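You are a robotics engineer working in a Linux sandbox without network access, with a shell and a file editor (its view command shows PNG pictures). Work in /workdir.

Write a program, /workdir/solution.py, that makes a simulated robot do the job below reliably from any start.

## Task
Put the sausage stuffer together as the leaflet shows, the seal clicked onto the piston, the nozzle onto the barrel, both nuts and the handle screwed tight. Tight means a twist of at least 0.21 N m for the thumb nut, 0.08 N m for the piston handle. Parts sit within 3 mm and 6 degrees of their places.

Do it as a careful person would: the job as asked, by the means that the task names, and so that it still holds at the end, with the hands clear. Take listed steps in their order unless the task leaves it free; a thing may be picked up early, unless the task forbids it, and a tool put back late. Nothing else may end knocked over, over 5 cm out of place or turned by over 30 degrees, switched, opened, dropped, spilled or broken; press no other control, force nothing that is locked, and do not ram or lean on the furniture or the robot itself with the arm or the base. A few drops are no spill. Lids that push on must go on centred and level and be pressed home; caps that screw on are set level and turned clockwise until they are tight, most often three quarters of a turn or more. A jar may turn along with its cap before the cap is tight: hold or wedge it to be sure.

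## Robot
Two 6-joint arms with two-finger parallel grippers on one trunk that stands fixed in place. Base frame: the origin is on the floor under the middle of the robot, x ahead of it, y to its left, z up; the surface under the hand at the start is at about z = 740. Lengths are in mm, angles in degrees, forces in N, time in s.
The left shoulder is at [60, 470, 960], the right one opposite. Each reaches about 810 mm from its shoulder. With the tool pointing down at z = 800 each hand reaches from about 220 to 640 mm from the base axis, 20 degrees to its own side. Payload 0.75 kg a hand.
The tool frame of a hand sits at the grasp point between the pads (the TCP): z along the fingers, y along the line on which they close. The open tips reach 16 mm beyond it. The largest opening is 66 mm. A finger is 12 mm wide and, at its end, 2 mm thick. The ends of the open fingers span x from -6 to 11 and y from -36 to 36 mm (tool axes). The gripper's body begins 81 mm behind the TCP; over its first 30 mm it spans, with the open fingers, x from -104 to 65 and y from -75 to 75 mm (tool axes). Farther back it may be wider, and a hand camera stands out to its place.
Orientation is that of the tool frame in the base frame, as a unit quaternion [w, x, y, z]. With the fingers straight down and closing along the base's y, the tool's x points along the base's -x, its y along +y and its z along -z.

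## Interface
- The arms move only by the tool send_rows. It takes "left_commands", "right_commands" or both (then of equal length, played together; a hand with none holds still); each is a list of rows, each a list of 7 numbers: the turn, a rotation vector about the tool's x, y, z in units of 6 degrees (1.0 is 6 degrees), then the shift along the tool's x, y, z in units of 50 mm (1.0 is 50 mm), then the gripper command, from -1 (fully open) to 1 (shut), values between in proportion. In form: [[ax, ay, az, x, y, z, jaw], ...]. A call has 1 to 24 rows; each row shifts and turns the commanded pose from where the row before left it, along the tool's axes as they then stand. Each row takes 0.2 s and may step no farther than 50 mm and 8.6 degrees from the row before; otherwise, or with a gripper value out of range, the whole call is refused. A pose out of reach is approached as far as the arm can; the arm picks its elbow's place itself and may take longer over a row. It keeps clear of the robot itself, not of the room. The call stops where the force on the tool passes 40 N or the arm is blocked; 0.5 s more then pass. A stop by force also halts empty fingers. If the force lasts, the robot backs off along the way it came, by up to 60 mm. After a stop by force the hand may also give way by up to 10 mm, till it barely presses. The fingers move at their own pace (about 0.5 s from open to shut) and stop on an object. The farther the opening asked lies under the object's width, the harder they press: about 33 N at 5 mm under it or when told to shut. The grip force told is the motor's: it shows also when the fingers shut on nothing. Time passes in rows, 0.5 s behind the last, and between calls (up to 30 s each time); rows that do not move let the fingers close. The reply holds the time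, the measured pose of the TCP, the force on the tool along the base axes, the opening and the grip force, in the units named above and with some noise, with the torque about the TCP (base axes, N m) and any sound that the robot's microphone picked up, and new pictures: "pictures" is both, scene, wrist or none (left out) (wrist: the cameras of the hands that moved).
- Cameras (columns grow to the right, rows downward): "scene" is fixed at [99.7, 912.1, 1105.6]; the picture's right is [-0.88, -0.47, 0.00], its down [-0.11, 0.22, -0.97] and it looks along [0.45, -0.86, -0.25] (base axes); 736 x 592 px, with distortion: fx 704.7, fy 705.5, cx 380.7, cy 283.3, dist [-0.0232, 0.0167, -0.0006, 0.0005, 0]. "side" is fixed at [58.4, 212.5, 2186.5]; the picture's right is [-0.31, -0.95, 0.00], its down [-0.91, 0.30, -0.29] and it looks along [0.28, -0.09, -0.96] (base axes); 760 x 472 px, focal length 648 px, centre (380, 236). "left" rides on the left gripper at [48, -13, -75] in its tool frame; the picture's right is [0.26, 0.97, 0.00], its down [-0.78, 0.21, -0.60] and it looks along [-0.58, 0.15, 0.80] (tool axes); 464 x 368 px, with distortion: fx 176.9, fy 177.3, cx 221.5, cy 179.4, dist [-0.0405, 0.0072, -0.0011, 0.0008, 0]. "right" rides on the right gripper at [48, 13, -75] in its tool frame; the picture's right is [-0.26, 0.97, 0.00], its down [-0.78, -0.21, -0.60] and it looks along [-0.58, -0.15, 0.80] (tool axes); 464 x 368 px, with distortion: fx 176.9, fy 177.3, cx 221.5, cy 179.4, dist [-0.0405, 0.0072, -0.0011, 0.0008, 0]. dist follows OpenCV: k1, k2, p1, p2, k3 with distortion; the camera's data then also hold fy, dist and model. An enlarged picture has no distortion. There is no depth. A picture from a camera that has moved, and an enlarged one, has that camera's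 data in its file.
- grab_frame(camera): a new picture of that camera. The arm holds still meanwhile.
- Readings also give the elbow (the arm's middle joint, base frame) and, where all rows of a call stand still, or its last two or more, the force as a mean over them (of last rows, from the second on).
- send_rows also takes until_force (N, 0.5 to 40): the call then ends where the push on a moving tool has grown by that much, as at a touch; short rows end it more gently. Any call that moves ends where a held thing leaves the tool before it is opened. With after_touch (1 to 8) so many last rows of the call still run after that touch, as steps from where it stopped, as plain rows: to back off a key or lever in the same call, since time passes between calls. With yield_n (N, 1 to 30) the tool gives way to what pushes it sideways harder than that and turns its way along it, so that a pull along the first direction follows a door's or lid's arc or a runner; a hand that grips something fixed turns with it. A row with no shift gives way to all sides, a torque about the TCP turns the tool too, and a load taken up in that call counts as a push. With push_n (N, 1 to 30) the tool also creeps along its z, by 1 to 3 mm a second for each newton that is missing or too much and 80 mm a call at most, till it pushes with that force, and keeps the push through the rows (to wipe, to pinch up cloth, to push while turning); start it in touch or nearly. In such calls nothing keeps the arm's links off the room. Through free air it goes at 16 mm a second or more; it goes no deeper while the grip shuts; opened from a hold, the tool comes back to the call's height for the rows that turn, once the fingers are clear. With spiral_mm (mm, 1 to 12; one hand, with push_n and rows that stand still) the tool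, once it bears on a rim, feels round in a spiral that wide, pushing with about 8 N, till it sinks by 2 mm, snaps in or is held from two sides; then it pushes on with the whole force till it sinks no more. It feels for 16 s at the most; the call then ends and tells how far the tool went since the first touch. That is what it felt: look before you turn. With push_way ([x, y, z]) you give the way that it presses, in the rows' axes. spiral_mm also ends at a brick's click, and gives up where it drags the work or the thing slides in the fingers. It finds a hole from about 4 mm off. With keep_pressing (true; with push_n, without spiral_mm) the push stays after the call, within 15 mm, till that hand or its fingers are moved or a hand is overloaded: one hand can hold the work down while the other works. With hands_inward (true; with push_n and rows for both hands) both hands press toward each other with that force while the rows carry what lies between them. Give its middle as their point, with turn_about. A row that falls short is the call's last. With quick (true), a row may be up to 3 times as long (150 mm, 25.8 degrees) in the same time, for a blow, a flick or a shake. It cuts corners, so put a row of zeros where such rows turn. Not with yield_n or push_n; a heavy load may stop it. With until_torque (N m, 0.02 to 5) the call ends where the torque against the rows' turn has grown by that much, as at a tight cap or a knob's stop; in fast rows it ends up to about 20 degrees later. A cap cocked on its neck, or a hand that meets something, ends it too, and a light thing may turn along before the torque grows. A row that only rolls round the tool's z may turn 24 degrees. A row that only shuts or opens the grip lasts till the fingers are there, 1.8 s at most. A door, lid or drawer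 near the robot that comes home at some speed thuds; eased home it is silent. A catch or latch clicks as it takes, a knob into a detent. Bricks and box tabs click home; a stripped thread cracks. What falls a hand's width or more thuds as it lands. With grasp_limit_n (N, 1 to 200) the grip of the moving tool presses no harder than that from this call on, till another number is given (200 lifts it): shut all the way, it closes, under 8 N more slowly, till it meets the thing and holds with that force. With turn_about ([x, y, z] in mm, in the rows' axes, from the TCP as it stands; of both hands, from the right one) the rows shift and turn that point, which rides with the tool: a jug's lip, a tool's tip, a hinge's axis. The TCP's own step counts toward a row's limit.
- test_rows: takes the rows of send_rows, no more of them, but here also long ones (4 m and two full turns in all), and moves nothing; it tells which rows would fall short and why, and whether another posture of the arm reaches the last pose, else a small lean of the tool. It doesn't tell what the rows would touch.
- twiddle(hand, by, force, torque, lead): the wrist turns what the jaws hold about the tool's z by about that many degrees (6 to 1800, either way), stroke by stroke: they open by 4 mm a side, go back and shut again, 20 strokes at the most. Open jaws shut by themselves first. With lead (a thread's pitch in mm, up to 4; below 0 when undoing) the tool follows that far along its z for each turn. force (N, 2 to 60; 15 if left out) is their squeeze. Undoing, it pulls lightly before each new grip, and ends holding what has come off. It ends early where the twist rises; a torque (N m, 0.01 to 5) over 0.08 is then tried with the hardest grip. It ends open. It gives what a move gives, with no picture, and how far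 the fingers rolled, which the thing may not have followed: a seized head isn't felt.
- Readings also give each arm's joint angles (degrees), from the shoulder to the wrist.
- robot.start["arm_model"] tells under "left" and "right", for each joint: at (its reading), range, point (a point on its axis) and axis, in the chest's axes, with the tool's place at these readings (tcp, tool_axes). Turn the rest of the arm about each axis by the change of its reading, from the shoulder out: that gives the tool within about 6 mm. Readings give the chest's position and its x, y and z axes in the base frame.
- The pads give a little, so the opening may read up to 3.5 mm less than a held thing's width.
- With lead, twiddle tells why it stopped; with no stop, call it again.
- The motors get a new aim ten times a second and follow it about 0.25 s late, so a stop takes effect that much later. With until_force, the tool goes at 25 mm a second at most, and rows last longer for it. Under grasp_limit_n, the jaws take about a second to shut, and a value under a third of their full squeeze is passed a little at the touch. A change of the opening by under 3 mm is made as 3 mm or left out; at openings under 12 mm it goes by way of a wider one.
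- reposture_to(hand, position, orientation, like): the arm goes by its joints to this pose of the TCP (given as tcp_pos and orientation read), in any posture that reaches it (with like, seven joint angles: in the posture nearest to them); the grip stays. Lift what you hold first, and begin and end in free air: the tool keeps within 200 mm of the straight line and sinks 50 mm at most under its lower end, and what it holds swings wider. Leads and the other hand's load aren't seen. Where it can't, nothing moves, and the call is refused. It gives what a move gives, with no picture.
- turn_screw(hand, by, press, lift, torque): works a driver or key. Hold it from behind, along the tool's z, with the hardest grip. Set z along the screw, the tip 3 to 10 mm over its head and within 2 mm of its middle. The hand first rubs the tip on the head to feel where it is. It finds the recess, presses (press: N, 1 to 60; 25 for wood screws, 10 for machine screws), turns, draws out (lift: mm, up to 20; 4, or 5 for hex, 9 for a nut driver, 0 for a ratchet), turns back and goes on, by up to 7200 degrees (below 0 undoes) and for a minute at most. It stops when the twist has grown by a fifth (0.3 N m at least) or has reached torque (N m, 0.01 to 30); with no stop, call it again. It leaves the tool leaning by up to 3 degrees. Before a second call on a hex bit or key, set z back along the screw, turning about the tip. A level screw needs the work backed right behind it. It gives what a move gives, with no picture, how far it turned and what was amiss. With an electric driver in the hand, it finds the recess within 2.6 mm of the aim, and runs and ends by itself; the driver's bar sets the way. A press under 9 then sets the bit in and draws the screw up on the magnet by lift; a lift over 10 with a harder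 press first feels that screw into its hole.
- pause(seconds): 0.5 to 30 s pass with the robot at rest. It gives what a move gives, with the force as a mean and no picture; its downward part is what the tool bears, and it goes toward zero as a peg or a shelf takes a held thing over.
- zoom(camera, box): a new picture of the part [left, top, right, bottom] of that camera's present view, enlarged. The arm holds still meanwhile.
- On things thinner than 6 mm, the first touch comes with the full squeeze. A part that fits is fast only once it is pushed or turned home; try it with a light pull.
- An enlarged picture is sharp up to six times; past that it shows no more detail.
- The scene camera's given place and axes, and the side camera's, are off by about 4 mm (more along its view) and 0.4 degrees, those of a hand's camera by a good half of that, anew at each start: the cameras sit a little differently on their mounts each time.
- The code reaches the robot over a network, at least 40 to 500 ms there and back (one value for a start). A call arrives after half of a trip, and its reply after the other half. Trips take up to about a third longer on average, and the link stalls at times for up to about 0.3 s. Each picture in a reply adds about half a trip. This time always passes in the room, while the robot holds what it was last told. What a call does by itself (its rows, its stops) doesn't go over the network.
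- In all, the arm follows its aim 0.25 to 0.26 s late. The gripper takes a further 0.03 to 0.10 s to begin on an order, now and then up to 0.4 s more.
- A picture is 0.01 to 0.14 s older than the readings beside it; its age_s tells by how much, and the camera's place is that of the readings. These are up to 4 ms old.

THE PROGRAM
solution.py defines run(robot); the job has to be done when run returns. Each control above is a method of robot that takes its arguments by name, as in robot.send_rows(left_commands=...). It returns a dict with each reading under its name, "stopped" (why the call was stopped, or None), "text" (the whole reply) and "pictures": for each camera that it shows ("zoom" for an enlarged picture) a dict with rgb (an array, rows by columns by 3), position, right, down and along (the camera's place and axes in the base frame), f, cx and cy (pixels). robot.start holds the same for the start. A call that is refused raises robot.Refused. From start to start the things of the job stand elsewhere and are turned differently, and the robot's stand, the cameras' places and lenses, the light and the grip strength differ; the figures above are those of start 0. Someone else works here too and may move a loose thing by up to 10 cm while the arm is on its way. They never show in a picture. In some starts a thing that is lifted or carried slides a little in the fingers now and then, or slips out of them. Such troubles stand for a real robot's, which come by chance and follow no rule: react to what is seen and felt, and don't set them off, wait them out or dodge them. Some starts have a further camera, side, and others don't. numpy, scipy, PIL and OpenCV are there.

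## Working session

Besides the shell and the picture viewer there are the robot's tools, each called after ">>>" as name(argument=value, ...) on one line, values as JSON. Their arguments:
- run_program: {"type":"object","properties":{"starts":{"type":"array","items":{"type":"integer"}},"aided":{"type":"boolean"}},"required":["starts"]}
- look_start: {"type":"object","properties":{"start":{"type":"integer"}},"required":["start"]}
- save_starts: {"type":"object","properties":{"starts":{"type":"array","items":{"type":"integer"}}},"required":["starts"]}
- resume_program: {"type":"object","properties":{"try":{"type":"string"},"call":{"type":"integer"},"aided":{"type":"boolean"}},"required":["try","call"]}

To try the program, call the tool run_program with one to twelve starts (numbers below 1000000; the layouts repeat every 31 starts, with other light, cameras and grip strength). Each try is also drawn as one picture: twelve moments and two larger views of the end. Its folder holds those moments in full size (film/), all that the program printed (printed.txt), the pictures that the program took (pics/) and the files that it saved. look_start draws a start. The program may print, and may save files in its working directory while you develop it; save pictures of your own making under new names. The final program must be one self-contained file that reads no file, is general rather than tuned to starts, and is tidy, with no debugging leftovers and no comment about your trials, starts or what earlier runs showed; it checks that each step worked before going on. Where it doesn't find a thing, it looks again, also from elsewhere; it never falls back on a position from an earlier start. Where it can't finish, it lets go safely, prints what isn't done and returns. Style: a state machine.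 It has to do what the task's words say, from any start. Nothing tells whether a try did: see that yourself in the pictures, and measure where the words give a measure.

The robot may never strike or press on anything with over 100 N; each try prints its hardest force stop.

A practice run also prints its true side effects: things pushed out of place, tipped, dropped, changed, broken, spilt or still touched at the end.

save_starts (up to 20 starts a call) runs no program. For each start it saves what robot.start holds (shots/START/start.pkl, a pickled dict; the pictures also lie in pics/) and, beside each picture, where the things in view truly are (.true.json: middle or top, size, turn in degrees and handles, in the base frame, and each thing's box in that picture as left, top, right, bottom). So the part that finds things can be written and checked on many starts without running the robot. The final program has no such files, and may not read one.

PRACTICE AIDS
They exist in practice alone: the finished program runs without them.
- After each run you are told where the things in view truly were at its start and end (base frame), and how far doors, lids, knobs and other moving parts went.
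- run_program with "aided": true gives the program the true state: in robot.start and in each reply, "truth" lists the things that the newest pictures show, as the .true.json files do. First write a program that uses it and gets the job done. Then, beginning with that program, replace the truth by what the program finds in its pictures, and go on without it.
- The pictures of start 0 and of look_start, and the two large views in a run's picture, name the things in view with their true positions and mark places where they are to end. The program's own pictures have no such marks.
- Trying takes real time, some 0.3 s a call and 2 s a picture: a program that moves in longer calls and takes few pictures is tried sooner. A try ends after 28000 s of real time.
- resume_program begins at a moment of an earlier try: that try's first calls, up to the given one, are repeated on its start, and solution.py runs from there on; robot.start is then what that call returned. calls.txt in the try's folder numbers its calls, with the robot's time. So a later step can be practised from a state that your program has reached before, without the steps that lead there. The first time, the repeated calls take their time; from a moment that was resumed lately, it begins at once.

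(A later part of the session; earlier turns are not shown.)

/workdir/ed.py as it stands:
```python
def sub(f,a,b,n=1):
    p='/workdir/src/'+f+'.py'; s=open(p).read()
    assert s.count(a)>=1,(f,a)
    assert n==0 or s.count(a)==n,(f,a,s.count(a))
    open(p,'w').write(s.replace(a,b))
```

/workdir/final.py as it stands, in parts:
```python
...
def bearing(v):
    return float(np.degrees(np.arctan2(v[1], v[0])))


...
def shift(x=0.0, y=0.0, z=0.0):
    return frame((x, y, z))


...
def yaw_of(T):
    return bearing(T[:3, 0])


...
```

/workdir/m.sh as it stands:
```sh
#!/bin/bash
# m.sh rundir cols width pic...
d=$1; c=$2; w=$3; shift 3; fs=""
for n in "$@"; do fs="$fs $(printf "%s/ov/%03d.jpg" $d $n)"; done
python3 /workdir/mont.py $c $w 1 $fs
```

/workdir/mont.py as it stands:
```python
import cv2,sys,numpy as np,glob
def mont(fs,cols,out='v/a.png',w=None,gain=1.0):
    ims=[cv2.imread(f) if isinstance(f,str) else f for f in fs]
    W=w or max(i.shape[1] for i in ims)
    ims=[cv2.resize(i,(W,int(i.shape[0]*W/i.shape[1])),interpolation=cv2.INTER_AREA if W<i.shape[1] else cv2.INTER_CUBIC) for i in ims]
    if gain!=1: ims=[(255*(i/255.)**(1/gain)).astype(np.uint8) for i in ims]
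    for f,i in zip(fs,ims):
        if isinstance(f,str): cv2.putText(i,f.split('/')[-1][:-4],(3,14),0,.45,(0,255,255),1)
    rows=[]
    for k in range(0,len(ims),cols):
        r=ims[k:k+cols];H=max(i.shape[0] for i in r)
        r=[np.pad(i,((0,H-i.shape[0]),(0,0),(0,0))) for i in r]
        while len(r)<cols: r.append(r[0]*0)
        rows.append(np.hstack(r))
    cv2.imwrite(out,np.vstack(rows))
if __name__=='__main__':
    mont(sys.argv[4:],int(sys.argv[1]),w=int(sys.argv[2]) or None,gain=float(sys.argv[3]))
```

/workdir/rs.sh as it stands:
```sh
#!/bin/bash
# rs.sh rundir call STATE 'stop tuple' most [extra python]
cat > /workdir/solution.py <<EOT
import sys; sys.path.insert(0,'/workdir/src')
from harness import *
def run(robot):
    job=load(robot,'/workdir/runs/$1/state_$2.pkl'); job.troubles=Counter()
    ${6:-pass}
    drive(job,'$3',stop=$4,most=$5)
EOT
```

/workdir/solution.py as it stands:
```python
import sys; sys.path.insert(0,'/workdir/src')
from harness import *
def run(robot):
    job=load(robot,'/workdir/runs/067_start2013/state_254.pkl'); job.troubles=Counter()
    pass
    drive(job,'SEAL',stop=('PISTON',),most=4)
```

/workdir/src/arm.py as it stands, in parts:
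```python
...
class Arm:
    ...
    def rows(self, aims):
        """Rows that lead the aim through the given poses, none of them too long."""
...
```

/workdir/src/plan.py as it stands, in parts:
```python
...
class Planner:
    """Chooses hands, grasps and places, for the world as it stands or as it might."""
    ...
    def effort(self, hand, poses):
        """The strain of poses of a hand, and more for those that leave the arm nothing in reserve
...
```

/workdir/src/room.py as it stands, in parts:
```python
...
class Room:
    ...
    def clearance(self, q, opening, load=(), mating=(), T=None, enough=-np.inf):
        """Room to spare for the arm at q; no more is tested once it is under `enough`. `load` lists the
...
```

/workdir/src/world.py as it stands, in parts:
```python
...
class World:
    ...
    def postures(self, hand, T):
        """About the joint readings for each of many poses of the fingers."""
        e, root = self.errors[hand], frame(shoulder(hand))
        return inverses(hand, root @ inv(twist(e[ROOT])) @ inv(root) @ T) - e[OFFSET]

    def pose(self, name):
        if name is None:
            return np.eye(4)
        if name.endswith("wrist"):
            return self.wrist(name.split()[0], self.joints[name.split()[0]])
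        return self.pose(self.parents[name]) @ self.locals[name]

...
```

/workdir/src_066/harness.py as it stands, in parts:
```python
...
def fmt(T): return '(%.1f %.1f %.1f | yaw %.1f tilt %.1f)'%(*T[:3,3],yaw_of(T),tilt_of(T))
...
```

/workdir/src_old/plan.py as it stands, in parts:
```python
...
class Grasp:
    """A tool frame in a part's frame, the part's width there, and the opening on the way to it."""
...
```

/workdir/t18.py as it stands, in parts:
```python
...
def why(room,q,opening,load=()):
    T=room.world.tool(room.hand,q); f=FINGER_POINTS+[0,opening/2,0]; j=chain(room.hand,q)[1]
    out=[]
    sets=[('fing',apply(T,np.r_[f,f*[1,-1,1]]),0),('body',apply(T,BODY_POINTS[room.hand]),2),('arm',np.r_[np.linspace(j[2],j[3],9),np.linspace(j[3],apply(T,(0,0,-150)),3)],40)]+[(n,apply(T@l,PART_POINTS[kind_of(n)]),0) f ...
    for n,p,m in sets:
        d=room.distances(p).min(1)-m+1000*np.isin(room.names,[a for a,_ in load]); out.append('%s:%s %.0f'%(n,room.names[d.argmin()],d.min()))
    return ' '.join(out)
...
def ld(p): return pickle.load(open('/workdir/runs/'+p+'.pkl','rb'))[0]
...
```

```bash
cd /workdir; cat runs/070_start2013/log.txt | cut -c1-200; cat > t54.py <<'EOF'
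from t18 import *
j=ld('067_start2013/state_254'); world=W=j.world; P=Planner(W)
off = (world.pose("seal") - world.pose("piston"))[:3, 3] * (1, 1, 0)
turn = rz(bearing(off) - yaw_of(world.pose("seal"))); print(off)
hand='right'; room=P.rooms[hand]; rows=[]
for g in SEAL_NUDGES:
    T=W.pose('seal')@turn@g.pose; ap=np.array([T@shift(z=-b) for b in (0,22,45)]); e=P.effort(hand,ap).max()
    if np.isfinite(e):
        q=W.postures(hand,T); rows.append((-room.clearance(q,0,T=T),e,fmt(T),np.round(g.pose[:3,3],0),why(room,q,0)))
for r in sorted(rows,key=lambda r:r[0])[:22]: print('%.1f %.1f'%r[:2],*r[2:])
EOF
python3 t54.py
```

```text
SAVED 254 at call 254
STATE SEAL clock 361 real 424
TROUBLE SEAL NoWay('there is no room to centre the seal') call 254
   at run > go > fit_seal > centre_seal > nudge_seal
SAVED 254 at call 254
STATE RECOVER clock 361 real 424
  pic 137 scene f=2272: base 0.92 n1163 s0.7 w1 0.4 -0.1 -0.2 0.0 -0.0 -0.1
  pic 138 right f=1058: seal 1.07 n301 s0.9 w1 1.2 -0.6 -1.5 0.0 0.1 0.0
  pic 139 right f=736: piston 0.85 n358 s1.1 w1 -0.3 0.6 1.1 -0.0 -0.0 -0.0
  pic 140 right f=864: bridge 1.02 n283 s0.8 w1 0.6 -0.3 -0.9 -0.0 0.0 0.0
  pic 141 left f=1023: first nut 0.69 n85 s0.9 w1 -0.1 0.1 -0.2 -0.0 0.0 0.0
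  pic 142 right f=1049: second nut 1.06 n94 s1.0 w1 0.0 -0.0 0.5 -0.0 -0.0 0.0
  pic 143 right f=1028: handle 0.79 n260 s0.7 w1 -0.2 0.0 0.5 -0.0 -0.0 -0.0
 RECOVERED SEAL seal(590.4 -512.5 758.6 | yaw 11.0 tilt 11.9); first nut(389.5 259.3 740.0 | yaw 0.7 tilt 8.1)
SAVED 265 at call 265
STATE SEAL clock 367 real 437
  pic 144 right f=636: seal 1.05 n470 s0.9 w4 -0.7 0.7 -0.5 0.1 0.1 0.3
  pic 145 right f=484: seal 0.98 n280 s0.4 w2 0.1 0.2 -0.2 -0.0 -0.0 0.0
  pic 146 right f=562: seal 0.95 n351 s0.9 w2 -0.2 0.2 -0.1 -0.0 0.0 0.0
  pic 147 right f=449: piston 1.10 n332 s0.5 w6 0.4 -0.6 0.2 -0.0 -0.1 -0.1; seal 1.08 n155 s0.6 w7 -0.2 0.9 -0.8 -0.5 0.2 0.0
  pic 148 scene f=3800: piston 1.09 n697 s1.1 w3 -2.8 0.6 1.8 -0.0 -0.0 0.1; seal 1.10 n564 s1.2 w4 1.5 0.3 -0.8 0.5 -0.4 0.1
 SEAL (0.1 0.4 9.3 | yaw -27.0 tilt 0.1)
  pic 149 right f=352: piston 0.91 n390 s1.1 w2 -0.4 0.5 0.7 0.1 0.0 -0.0; seal 0.96 n320 s0.5 w1 -0.0 -0.2 -0.3 -0.0 -0.0 -0.0
  pic 150 right f=424: piston 1.03 n596 s0.6 w2 0.1 -0.0 0.2 -0.0 0.0 -0.1; seal 1.01 n451 s0.5 w1 0.0 -0.1 -0.4 -0.0 0.0 -0.0
  pic 151 right f=866: piston 0.87 n391 s1.8 w5 0.6 -2.5 0.9 -0.1 0.0 -1.7; seal 0.98 n341 s0.8 w13 1.8 1.0 -0.7 -0.0 -0.0 0.1
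  pic 152 right f=690: piston 1.01 n465 s1.4 w4 1.1 -0.4 1.1 -0.0 -0.0 -0.2; seal 1.03 n459 s0.6 w3 -0.2 -0.6 -0.4 0.0 0.0 -0.0
 SEAL (0.0 -0.2 9.3 | yaw -26.9 tilt 0.0)
  pic 153 right f=876: piston 0.93 n392 s0.8 w4 -0.9 -0.4 0.6 -0.1 0.0 -0.1; seal 0.97 n343 s0.6 w13 1.3 0.7 -0.5 -0.0 -0.1 0.1
  pic 154 right f=690: piston 0.98 n498 s0.8 w4 0.1 0.0 0.9 0.0 -0.0 -0.0; seal 1.03 n462 s0.6 w3 -0.3 -0.6 -0.4 -0.0 0.0 0.1
 SEAL (0.0 -0.2 9.3 | yaw -26.8 tilt 0.1)
  pic 155 right f=342: piston 1.07 n385 s0.5 w2 -0.0 -0.0 0.4 -0.0 0.0 0.1; seal 0.96 n320 s0.5 w1 0.1 0.2 -0.5 0.0 0.0 0.0
  pic 156 right f=426: piston 0.94 n492 s0.8 w2 0.2 0.1 -0.2 0.0 -0.0 0.1; seal 0.97 n442 s0.7 w1 0.0 0.1 -0.6 0.0 0.0 0.1
  pic 157 right f=490: piston 0.76 n468 s2.8 w6 2.4 -3.6 0.3 -0.1 0.0 -0.6; seal 1.00 n448 s2.4 w6 0.3 0.3 3.5 3.6 8.1 -0.0
  pic 158 scene f=3800: piston 1.06 n443 s0.8 w2 -2.4 0.1 2.0 0.0 0.0 -0.0; seal 1.08 n532 s1.2 w3 1.8 0.4 -0.3 -0.2 0.2 -0.1
 SEAL (0.3 -0.1 13.7 | yaw -26.6 tilt 9.0)
  pic 159 right f=487: piston 1.02 n459 s0.4 w6 0.0 -0.1 0.4 -0.0 0.0 0.1; seal 1.00 n443 s2.4 w6 0.3 0.3 3.6 3.7 8.1 -0.0
  pic 160 scene f=3797: piston 1.06 n448 s0.7 w1 -2.8 0.2 2.0 0.0 -0.0 -0.0; seal 1.08 n532 s1.3 w3 1.8 0.3 -0.3 -0.2 0.2 0.1
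 SEAL (0.2 -0.1 13.7 | yaw -26.3 tilt 8.9)
  pic 161 right f=349: piston 0.96 n392 s0.6 w1 -0.3 0.0 0.3 -0.0 0.0 0.0; seal 1.00 n333 s0.5 w1 0.0 0.1 -0.4 0.0 0.0 0.0
  pic 162 right f=431: piston 1.05 n565 s1.2 w2 0.4 -0.0 0.1 0.0 -0.1 -0.1; seal 0.98 n464 s0.6 w1 0.1 0.0 -0.4 0.0 0.0 0.0
  call 346 send_rows None heard: snap
  pic 163 right f=492: piston 0.96 n475 s0.7 w6 -0.3 -0.1 0.6 -0.1 0.0 -0.1; seal 0.94 n426 s0.5 w5 0.2 0.4 -1.9 0.4 -0.1 0.0
  pic 164 scene f=3797: piston 0.93 n610 s0.7 w2 -2.6 0.1 2.0 0.0 -0.0 -0.0; seal 1.12 n416 s1.1 w3 1.7 0.5 -1.1 -0.4 -0.0 -0.0
 SEAL (0.2 0.1 8.2 | yaw -26.2 tilt 0.2)
SAVED 350 at call 350
STATE PISTON clock 530 real 621
END done ['barrel', 'nozzle', 'seal'] clock 530 real 621
[ 2.38 -0.32  0.  ]
1.4 0.3 (632.4 -541.7 772.9 | yaw -132.3 tilt 128.0) [ 43. -23.  22.] fing:seal 5 body:clutter -1 arm:clutter 64
1.5 0.0 (630.5 -543.7 769.4 | yaw 48.6 tilt 129.9) [ 42. -25.  19.] fing:seal 5 body:clutter -1 arm:clutter 63
2.2 0.9 (572.9 -514.8 783.7 | yaw -143.6 tilt 112.4) [-21.  -5.  20.] fing:seal -2 body:bridge -1 arm:right tray 50
2.3 0.7 (574.2 -505.7 783.9 | yaw 123.6 tilt 114.7) [-21.   5.  20.] fing:seal -2 body:table 7 arm:base 6
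2.7 0.7 (571.6 -511.5 785.6 | yaw -136.8 tilt 120.2) [-23.  -1.  21.] fing:piston -2 body:bridge 12 arm:right tray 70
2.7 0.7 (571.3 -506.4 784.5 | yaw 123.6 tilt 114.7) [-24.   4.  20.] fing:seal -2 body:table 8 arm:base 6
2.7 0.9 (570.3 -513.4 784.3 | yaw -143.6 tilt 112.4) [-24.  -4.  20.] fing:seal -2 body:bridge -1 arm:right tray 51
2.8 0.0 (571.8 -519.3 782.5 | yaw 66.7 tilt 125.9) [-21.  -9.  19.] fing:piston -2 body:table 13 arm:right tray 81
2.9 0.6 (572.0 -508.6 785.7 | yaw 117.9 tilt 122.6) [-23.   1.  21.] fing:piston -2 body:table 22 arm:base 24
3.3 0.5 (572.9 -517.1 786.2 | yaw -114.4 tilt 123.9) [-21.  -7.  22.] fing:piston -2 body:piston 21 arm:right tray 80
3.5 0.0 (571.1 -511.4 783.1 | yaw 48.6 tilt 129.9) [-23.  -1.  19.] fing:piston -3 body:piston 13 arm:piston 73
3.8 0.0 (572.3 -517.3 783.7 | yaw 70.4 tilt 133.6) [-21.  -7.  20.] fing:piston -3 body:piston 7 arm:piston 67
3.8 0.5 (573.0 -509.4 786.6 | yaw -132.3 tilt 128.0) [-22.   1.  22.] fing:piston -3 body:piston 11 arm:piston 75
4.0 0.0 (571.5 -508.5 783.1 | yaw -66.7 tilt 132.3) [-23.   1.  19.] fing:piston -4 body:piston 8 arm:base 49
4.5 0.7 (574.2 -512.9 785.0 | yaw -136.8 tilt 120.2) [-20.  -2.  21.] fing:piston -4 body:bridge 13 arm:right tray 70
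4.7 0.0 (574.7 -519.7 781.9 | yaw 66.7 tilt 125.9) [-18.  -9.  19.] fing:piston -4 body:table 12 arm:right tray 81
4.7 0.7 (574.3 -508.9 787.6 | yaw 90.5 tilt 141.7) [-21.   2.  24.] fing:piston -5 body:piston 1 arm:piston 44
4.8 1.5 (574.4 -503.2 784.0 | yaw -87.4 tilt 136.0) [-21.   7.  20.] fing:piston -5 body:piston 2 arm:clutter 52
5.0 0.0 (574.9 -511.1 783.5 | yaw 51.7 tilt 137.6) [-19.  -1.  20.] fing:piston -5 body:piston 1 arm:piston 57
5.1 0.5 (575.8 -517.5 785.6 | yaw -114.4 tilt 123.9) [-18.  -7.  22.] fing:piston -4 body:piston 21 arm:right tray 79
5.1 0.0 (575.0 -509.9 783.5 | yaw -69.3 tilt 140.0) [-19.   1.  20.] fing:piston -5 body:piston -4 arm:piston 51
5.2 0.0 (573.2 -513.0 785.2 | yaw 75.4 tilt 148.7) [-21.  -3.  21.] fing:piston -5 body:piston -5 arm:piston 29
```

```bash
cd /workdir; for f in runs/044*/log.txt runs/045*/log.txt runs/067*/log.txt; do echo -n "$(echo $f | cut -d/ -f2): "; grep "^ SEAL\|snap" $f | sed 's/.*snap.*/S/; s/ SEAL (\([-0-9.]*\) \([-0-9.]*\) \([-0-9.]*\).*tilt \(.*\))/\3/' | tr '\n' ' '; echo; done
```

```text
044_start34: S 9.3 S 8.2 
044_start43: S 8.7 S 8.0 
044_start45: S 9.3 S 8.1 
044_start47: S 9.3 S 8.1 
044_start48: S 13.4 S 8.1 
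044_start49: S 9.3 S 8.2 
044_start51: S 9.4 S 8.2 
044_start56: S 9.3 S 8.1 
044_start59: S 9.2 S 8.1 
044_start60: S 9.3 S 8.1 
044_start61: S 9.3 S 8.2 
044_start86: S 9.2 S 8.0 
045_start62: S 9.3 S 8.1 
045_start63: S 9.3 S 8.0 
045_start64: S 9.4 9.4 9.4 S 8.2 
045_start65: 
045_start67: S 9.3 S 8.1 
045_start68: 
045_start69: S 9.3 S 8.1 
045_start70: S 9.3 S 8.1 
045_start71: S 9.3 S 8.0 
045_start72: 
045_start73: 
045_start74: S 9.3 S 8.1 
067_start2012: S 9.2 S 8.2 
067_start2013: S 14.5 
067_start2014: S 9.3 S 8.1 
067_start2015: S 9.1 9.2 9.2 S 8.0 
067_start2016: S 9.3 S 8.1 
067_start2017: S 9.4 S 8.2 
067_start2018: S 14.2 S 8.1 
067_start2019: S 9.2 S 8.2 
067_start2020: S 9.3 S 8.1 
067_start2021: S 9.0 S 8.2 
067_start2022: S 9.4 S 8.0 
067_start2023: S 8.7 S 8.2 
```

```bash
cd /workdir; python3 - <<'EOF'
from ed import sub
sub('plan','''# Places for the shut fingers, outside the seal and inside it, from which they can nudge it towards its -x.
SEAL_NUDGES = [Grasp(rz(around) @ nip((x, 0, 4.5), side, lean), 0, 0, abs(around) / 10 + cost)
               for x, cost in ((48, 0), (53, 1), (-21, 0), (-18, 1)) for around in (0, 20, -20)
               for side in (90, -90) for lean in (70, 62, 54, 38, -28, -44, -52)]''',
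'''# Places for the shut fingers beside the seal, from which they can nudge it towards its -x.
SEAL_NUDGES = [Grasp(rz(around) @ nip((x, 0, 4.5), side, lean), 0, 0, (around / 20) ** 2 + (x - 48) / 5)
               for x in (48, 53) for around in range(-45, 46, 15) for side in (90, -90)
               for lean in (70, 54, 38, -28, -44, -60)]''')
EOF
python3 t54.py | head -5; ./rs.sh 067_start2012 380 NUT "()" 8
```

```text
[ 2.38 -0.32  0.  ]
-9.8 0.2 (619.0 -559.7 772.1 | yaw 29.5 tilt 142.5) [ 32. -43.  20.] fing:seal 10 body:piston 21 arm:piston 72
-9.8 0.3 (630.7 -551.1 772.8 | yaw -140.8 tilt 130.0) [ 43. -32.  22.] fing:seal 10 body:clutter 15 arm:right tray 81
-9.8 0.2 (632.0 -476.0 776.4 | yaw 134.7 tilt 134.7) [33. 42. 22.] fing:seal 10 body:clutter 14 arm:base 41
-9.8 0.3 (619.8 -559.6 774.6 | yaw -153.3 tilt 132.8) [ 33. -42.  22.] fing:seal 10 body:right tray 29 arm:right tray 86
```

>>> resume_program(try="067_start2012", call=380)

```text
start 2012: the program ran to its end; ended at 832 s after 139 calls; force stops 3, the hardest at 49 N; side effects: none; picture: runs/071_start2012/film.png
truly, at the start (base frame, mm): stuffer base middle [430.0, 83.0, 826.0], turned 156.0 degrees; stuffer barrel middle [511.0, 509.0, 799.0], turned -94.0 degrees; stuffer piston middle [537.0, -298.0, 836.0], turned -97.0 degrees; guide bridge middle [451.0, -229.0, 751.0], turned -86.0 degrees; sausage nozzle middle [381.0, 382.0, 764.0], turned -94.0 degrees; piston seal middle [530.0, -151.0, 750.0], turned -67.0 degrees; thumb nut middle [301.0, 416.0, 754.0], turned -10.0 degrees; thumb nut middle [327.0, -245.0, 754.0], turned 95.0 degrees; piston handle middle [351.0, -133.0, 759.0], turned -164.0 degrees; parts tray middle [444.0, 453.0, 752.0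], turned -94.0 degrees; parts tray middle [466.0, -228.0, 745.0], turned -86.0 degrees; leaflet middle [803.0, 395.0, 873.0], turned -86.0 degrees; oregano shaker middle [695.0, -151.0, 786.0], turned -90.0 degrees; fennel shaker middle [695.0, -227.0, 786.0], turned -90.0 degrees
truly, at the end (base frame, mm): stuffer base middle [351.0, 46.0, 826.0], turned 105.0 degrees; stuffer barrel middle [366.0, 50.0, 814.0], turned 106.0 degrees; stuffer piston middle [350.0, 45.0, 855.0], turned -58.0 degrees; guide bridge middle [350.0, 46.0, 897.0], turned -75.0 degrees; sausage nozzle middle [451.0, 76.0, 780.0], turned 107.0 degrees; piston seal middle [350.0, 45.0, 777.0], turned 9.0 degrees; thumb nut middle [411.0, 540.0, 758.0], turned 23.0 degrees; thumb nut middle [327.0, -245.0, 754.0], turned 95.0 degrees; piston handle middle [351.0, -133.0, 759.0], turned -164.0 degrees; parts tray middle [444.0, 453.0, 752.0], turned -94.0 degrees; parts tray middle [466.0, -228.0, 745.0], turned -86.0 degrees
NUT
trouble: the first nut is not where it was
RECOVER
NUT
trouble: the first nut did not stay where it was put
RECOVER
NUT
trouble: the first nut is not where it was
RECOVER
NUT
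trouble: the first nut is not where it was
RECOVER
NUT
trouble: the first nut is not where it was
RECOVER
NUT
trouble: the first nut is not where it was
RECOVER
NUT
trouble: the first nut is not where it was
GIVE UP
not done: first nut, second nut, handle
```

```bash
cd /workdir; cp final_052.py solution.py; grep -v "sweep\| try " runs/071_start2012/log.txt | cut -c1-200 | head -90
```

```text
SAVED 380 at call 380
STATE NUT clock 590 real 826
 REACH first nut left cost 3.1 lean 0 (301.7 415.1 743.9 | yaw 20.4 tilt 0.1) to (332.2 116.4 904.2 | yaw -44.9 tilt 0.2) call 380
  pic 192 left f=906: first nut* REJECT 0.04 n166 s2.4 w5 -2.1 1.4 -0.3 0.2 0.2 -0.0
TROUBLE NUT Trouble('the first nut is not where it was') call 383
   at run > go > fit_screw > bring > fetch > take > reach_for > approach > watch
SAVED 383 at call 383
STATE RECOVER clock 601 real 839
  pic 193 scene f=2055: base 0.81 n730 s1.1 w1 -0.1 -0.1 0.1 0.1 0.1 0.2
  pic 194 left f=1030: first nut* REJECT 0.00 n90 s3.3 w26 18.0 4.6 -3.5 -0.0 -0.1 -16.0
  pic 195 scene f=4112: first nut* REJECT 0.45 n137 s1.9 w18 8.3 -12.2 -0.2 -0.0 -0.0 -0.0
  pic 196 left f=1059: first nut* REJECT 0.05 n107 s0.2 w4 -0.2 0.2 0.1 0.0 0.0 0.0
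  pic 197 left f=1059: first nut* REJECT 0.03 n107 s1.0 w4 -1.2 -0.2 0.0 0.0 0.1 0.0
  pic 218 right f=1020: second nut 1.01 n96 s0.6 w4 -0.5 0.5 -0.2 0.1 0.1 -0.0
  pic 219 right f=810: handle 0.82 n168 s0.8 w1 0.5 0.8 -1.5 0.0 0.0 0.1
 RECOVERED NUT first nut(317.1 425.1 763.7 | yaw 3.9 tilt 179.9)
SAVED 400 at call 400
STATE NUT clock 624 real 880
 REACH first nut left cost 9.1 lean 45 (317.1 425.1 763.7 | yaw 3.9 tilt 179.9) to (422.4 534.1 758.5 | yaw 23.7 tilt 90.0) call 400
  pic 220 left f=898: first nut 0.87 n230 s0.8 w7 0.2 -0.6 0.1 -0.1 -0.1 0.1
  pic 221 left f=662: first nut 0.82 n269 s0.5 w3 0.2 -0.0 -0.2 -0.0 -0.1 0.1
  pic 222 left f=893: first nut 0.73 n404 s1.7 w2 0.3 0.0 -0.3 -0.1 -0.4 0.0
  gripped tool (325.3 430.6 760.3 | yaw -146.0 tilt 134.5) open 26.9 F [-1.2 -0.3  1.2] M [-0.01  0.02 -0.03] call 413
  pic 223 left f=574: first nut 0.90 n261 s0.3 w9 0.0 0.1 -0.0 0.7 -0.6 0.1
 PUT left (422.4 534.1 758.5 | yaw 23.7 tilt 90.0)
  pic 224 left f=583: first nut 0.92 n267 s0.4 w5 -0.1 0.1 0.1 0.4 0.4 0.0
  pic 225 left f=583: first nut 0.91 n267 s0.1 w5 0.0 0.0 -0.0 0.0 -0.0 0.1
  pic 226 left f=497: first nut* REJECT 0.29 n195 s2.4 w17 -3.9 -7.5 -0.3 -0.2 0.1 0.1
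TROUBLE NUT Trouble('the first nut did not stay where it was put') call 426
   at run > go > fit_screw > bring > fetch > relay > put_down
SAVED 426 at call 426
STATE RECOVER clock 670 real 937
  pic 227 scene f=2055: base 0.81 n724 s0.7 w1 0.1 0.1 -0.1 0.0 0.0 0.1
  pic 321 right f=1013: second nut 1.02 n94 s0.2 w1 0.1 0.1 -0.4 0.0 0.0 -0.0
  pic 322 right f=810: handle 0.82 n168 s0.5 w1 0.4 0.6 -1.1 0.0 -0.0 0.0
 RECOVERED NUT first nut(414.8 530.4 758.5 | yaw -160.5 tilt 89.8)
SAVED 443 at call 443
STATE NUT clock 696 real 977
 REACH first nut left cost 8.6 lean 33 (414.8 530.4 758.5 | yaw -160.5 tilt 89.8) to (521.9 266.3 740.0 | yaw 126.4 tilt 0.0) call 443
  pic 323 left f=975: first nut* REJECT 0.51 n211 s0.9 w44 -0.9 0.0 1.0 -3.7 3.9 0.5
TROUBLE NUT Trouble('the first nut is not where it was') call 445
   at run > go > fit_screw > bring > fetch > relay > take > reach_for > approach > watch
SAVED 445 at call 445
STATE RECOVER clock 704 real 983
  pic 324 scene f=2055: base 0.81 n726 s0.7 w1 0.4 0.7 -0.4 0.1 0.0 0.1
  pic 325 left f=1036: first nut* 0.60 n108 s0.5 w22 0.7 1.0 0.8 -2.3 2.2 0.3
  pic 326 right f=1019: second nut 0.99 n95 s0.9 w1 -0.1 0.1 -0.5 0.0 0.0 -0.0
  pic 327 right f=810: handle 0.81 n167 s0.5 w1 0.5 0.6 -1.0 0.0 -0.0 0.0
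 RECOVERED NUT first nut(413.5 530.8 758.6 | yaw -157.4 tilt 89.7)
SAVED 454 at call 454
STATE NUT clock 715 real 999
 REACH first nut left cost 8.7 lean 32 (413.5 530.8 758.6 | yaw -157.4 tilt 89.7) to (522.0 266.2 740.0 | yaw 126.4 tilt 0.0) call 454
  pic 328 left f=988: first nut* REJECT 0.48 n200 s1.3 w18 -1.7 0.5 0.2 -1.1 1.0 0.3
TROUBLE NUT Trouble('the first nut is not where it was') call 456
   at run > go > fit_screw > bring > fetch > relay > take > reach_for > approach > watch
SAVED 456 at call 456
STATE RECOVER clock 723 real 1006
  pic 329 scene f=2055: base 0.80 n724 s0.5 w1 0.3 0.5 -0.3 0.0 0.0 0.0
  pic 330 left f=1036: first nut* 0.63 n108 s0.4 w4 -0.1 0.5 -0.5 0.0 -0.0 0.2
  pic 331 right f=1019: second nut 1.02 n94 s0.2 w1 0.1 0.1 -0.3 0.0 0.0 -0.0
  pic 332 right f=810: handle 0.81 n168 s0.4 w1 0.4 0.5 -0.9 0.0 -0.0 0.0
 RECOVERED NUT first nut(413.5 530.5 758.6 | yaw -157.4 tilt 89.6)
SAVED 465 at call 465
STATE NUT clock 734 real 1022
 REACH first nut left cost 8.6 lean 32 (413.5 530.5 758.6 | yaw -157.4 tilt 89.6) to (521.9 266.2 740.0 | yaw 126.4 tilt 0.0) call 465
  pic 333 left f=985: first nut* REJECT 0.49 n201 s1.1 w18 -1.5 -0.3 0.3 -1.2 1.3 -0.4
TROUBLE NUT Trouble('the first nut is not where it was') call 467
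   at run > go > fit_screw > bring > fetch > relay > take > reach_for > approach > watch
SAVED 467 at call 467
STATE RECOVER clock 742 real 1029
  pic 334 scene f=2055: base 0.81 n726 s0.5 w1 0.4 0.7 -0.4 0.0 0.0 0.0
  pic 501 right f=1006: second nut 0.97 n93 s0.8 w1 0.1 -0.1 -0.2 0.0 0.0 0.0
  pic 502 right f=811: handle 0.81 n168 s0.4 w1 0.4 0.6 -1.0 0.0 -0.0 0.0
 RECOVERED NUT first nut(415.0 530.5 758.8 | yaw -157.4 tilt 90.2)
SAVED 490 at call 490
STATE NUT clock 776 real 1085
 REACH first nut left cost 8.0 lean 46 (415.0 530.5 758.8 | yaw -157.4 tilt 90.2) to (542.0 189.0 740.0 | yaw 95.8 tilt 0.0) call 490
  pic 503 left f=909: first nut* 0.53 n194 s1.0 w7 0.8 -0.1 0.5 -0.2 0.1 -0.3
  pic 504 left f=702: first nut* 0.54 n204 s1.1 w3 0.2 -0.7 -0.6 -0.0 0.1 -0.3
  pic 505 left f=967: first nut REJECT 0.42 n325 s1.2 w3 -0.2 0.6 0.1 -0.1 0.0 0.1
TROUBLE NUT Trouble('the first nut is not where it was') call 497
   at run > go > fit_screw > bring > fetch > relay > take > reach_for > approach > watch
SAVED 497 at call 497
STATE RECOVER clock 794 real 1096
  pic 506 scene f=2055: base 0.81 n724 s0.6 w1 0.6 1.0 -0.6 0.0 -0.0 0.0
  pic 507 left f=1049: first nut 0.66 n109 s1.1 w3 0.9 1.3 0.5 -0.1 -0.1 0.2
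  pic 508 right f=1021: second nut 1.00 n94 s0.8 w1 -0.1 0.0 -0.4 0.0 0.0 0.0
  pic 509 right f=812: handle 0.82 n168 s0.4 w1 0.3 0.5 -0.7 0.0 -0.0 0.0
 RECOVERED NUT first nut(415.8 530.7 758.3 | yaw -157.2 tilt 90.1)
SAVED 507 at call 507
```

```bash
cd /workdir; ./m.sh runs/071_start2012 4 460 220 222 225 226 323 325 328 503 504 505 507 333
```

```text
(no output)
```

View /workdir/v/a.png

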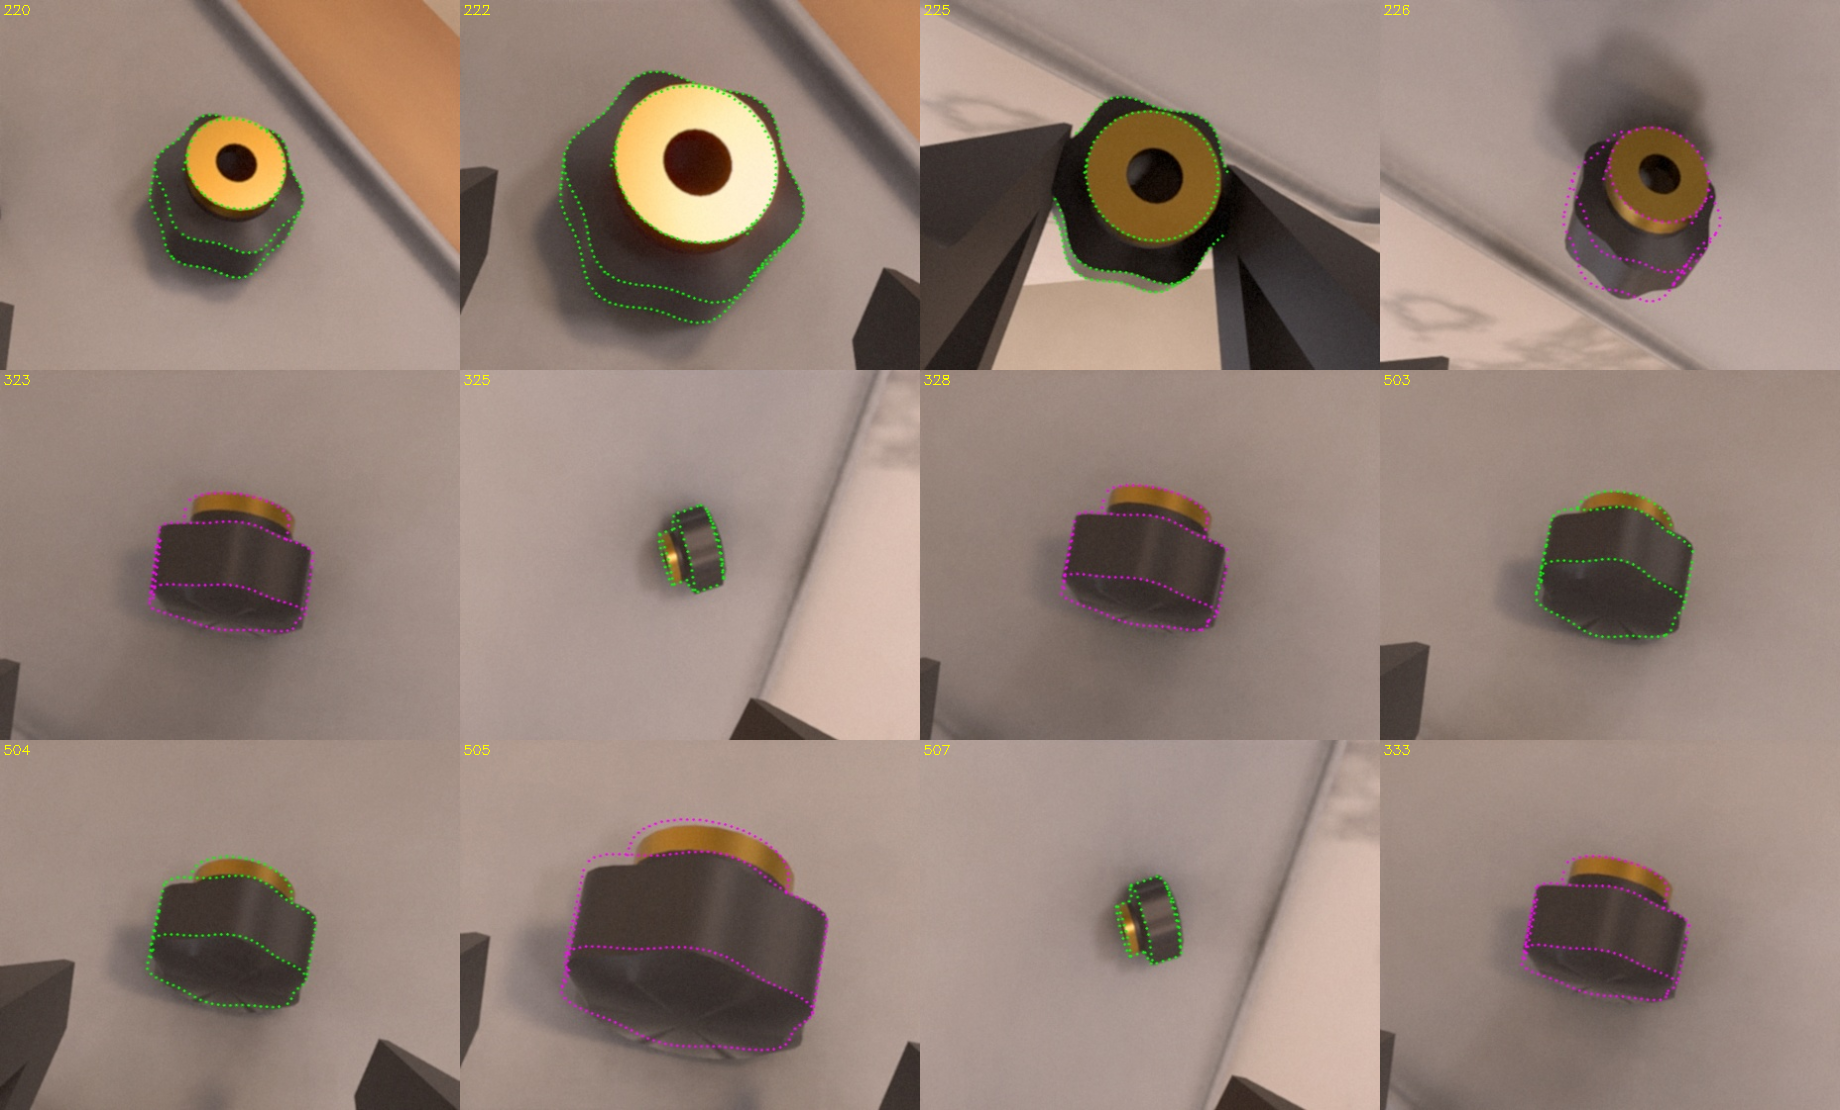

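```bash
cd /workdir; sed -n 60,135p src/world.py; ls runs/071_start2012/pics | tail -45 | tr '\n' ' '; cat zp.py | head -20
```

```text
        if self.parents[name] in SIDE:
            return inv(self.locals[name])
        return frame(MESH[kind_of(name)].middle * [1, 1, tilt_of(self.pose(name)) > 30], self.pose(name)[:3, :3].T)

    def loosened(self, name, sigmas):
        """A copy in which a part may have moved by `sigmas` about its pivot."""
        other = copy.copy(self)
        other.P = self.P.copy()
        other.loosen(name, sigmas, self.pivot(name))
        return other

    def spun(self, name, angle):
        """A copy in which a part has turned about its axis, without what is on it."""
        other, slot, A = self.loosened(name, EXACT), self.slots[name], carry(rz(angle))
        other.locals = {part: rz(-angle) @ T if self.parents[part] == name else T for part, T in self.locals.items()}
        other.locals[name] = self.locals[name] @ rz(angle)
        other.P[slot] = A @ other.P[slot]
        other.P[:, slot] = other.P[:, slot] @ A.T
        other.loosen(name, (0.5, 0.5, 0.2, 0.1, 0.1, 6))
        return other

    def attach(self, name, parent):
        """From now on the frame moves with another one (None: with the table)."""
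        self.locals[name], J = self.relative(name, parent)
        self.parents[name] = parent
        F = np.eye(len(self.P))
        F[self.slots[name]] = J
        self.P = F @ self.P @ F.T

    def move_joints(self, hand, q):
        if hand in self.joints:
            keep = math.exp(-0.5 * np.linalg.norm((q - self.joints[hand]) * [1, 1, 1, 0.5, 0.5, 0.3]) / 20)
            k = self.slots[hand + " wrist"].start + np.arange(LOCAL.start, LOCAL.stop)
            self.errors[hand][LOCAL] *= keep
            self.P[k] *= keep
            self.P[:, k] *= keep
            self.P[k, k] += (1 - keep ** 2) * DRIFT ** 2
        self.joints[hand] = q

    def wrist(self, hand, q, with_jacobian=False):
        """Where the tool frame truly is when the joints read q."""
        e, spread = self.errors[hand], (q - MID_POSTURE) / 60
        tool, points, axes = chain(hand, q + e[OFFSET] + e[SLOPE] * spread + e[LOCAL])
        links, root = unit(np.diff(points[1:4], axis=0)), frame(shoulder(hand))
        T = root @ twist(e[ROOT]) @ inv(root) @ frame(e[LINKS] @ links) @ tool
        if not with_jacobian:
            return T
        Rt = tool[:3, :3].T
        joints = np.vstack([Rt @ np.radians(cross(axes, tool[:3, 3] - points)).T, Rt @ axes.T])
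        return T, np.c_[joints, joints * spread, joints, carry(inv(root) @ tool), np.r_[Rt @ links.T, np.zeros((3, 2))]]

    def tool(self, hand, q):
        return self.wrist(hand, q) @ self.locals[hand]

    def solve(self, hand, T, near):
        """The joint readings near `near` at which the fingers truly have the pose T, or None."""
        q = near
        for _ in range(3):
            q = inverse(hand, T @ inv(self.tool(hand, q)) @ forward(hand, q), q)
            if q is None:
                break
        return q

    def postures(self, hand, T):
        """About the joint readings for each of many poses of the fingers."""
        e, root = self.errors[hand], frame(shoulder(hand))
        return inverses(hand, root @ inv(twist(e[ROOT])) @ inv(root) @ T) - e[OFFSET]

    def pose(self, name):
        if name is None:
            return np.eye(4)
        if name.endswith("wrist"):
            return self.wrist(name.split()[0], self.joints[name.split()[0]])
        return self.pose(self.parents[name]) @ self.locals[name]

    def locate(self, name):
525_zoom.png 526_zoom.json 526_zoom.png 527_zoom.json 527_zoom.png 528_zoom.json 528_zoom.png 530_zoom.json 530_zoom.png 531_zoom.json 531_zoom.png 533_zoom.json 533_zoom.png 534_zoom.json 534_zoom.png 535_zoom.json 535_zoom.png 536_zoom.json 536_zoom.png 537_zoom.json 537_zoom.png 538_zoom.json 538_zoom.png 539_zoom.json 539_zoom.png 541_zoom.json 541_zoom.png 543_zoom.json 543_zoom.png 546_zoom.json 546_zoom.png 554_zoom.json 554_zoom.png 555_zoom.json 555_zoom.png 556_zoom.json 556_zoom.png 557_zoom.json 557_zoom.png 559_zoom.json 559_zoom.png 561_zoom.json 561_zoom.png 563_zoom.json 563_zoom.png import sys,glob,os,subprocess
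d,a,b=sys.argv[1],int(sys.argv[2]),int(sys.argv[3])
calls=[l.split() for l in open(d+'/calls.txt')]
z=[int(c[0]) for c in calls if c[3] in('zoom','grab_frame')]
p=sorted(f for f in glob.glob(d+'/pics/*.png') if not os.path.basename(f).startswith('000'))
p.sort(key=lambda f:int(os.path.basename(f).split('_')[0]))
sel=[(c,f) for c,f in zip(z,p) if a<=c<=b]
print(len(z),len(p),[(c,os.path.basename(f)[:4]) for c,f in sel])
subprocess.run(['python3','mont.py',sys.argv[4] if len(sys.argv)>4 else '4',sys.argv[5] if len(sys.argv)>5 else '380','0.75']+[f for c,f in sel])
```

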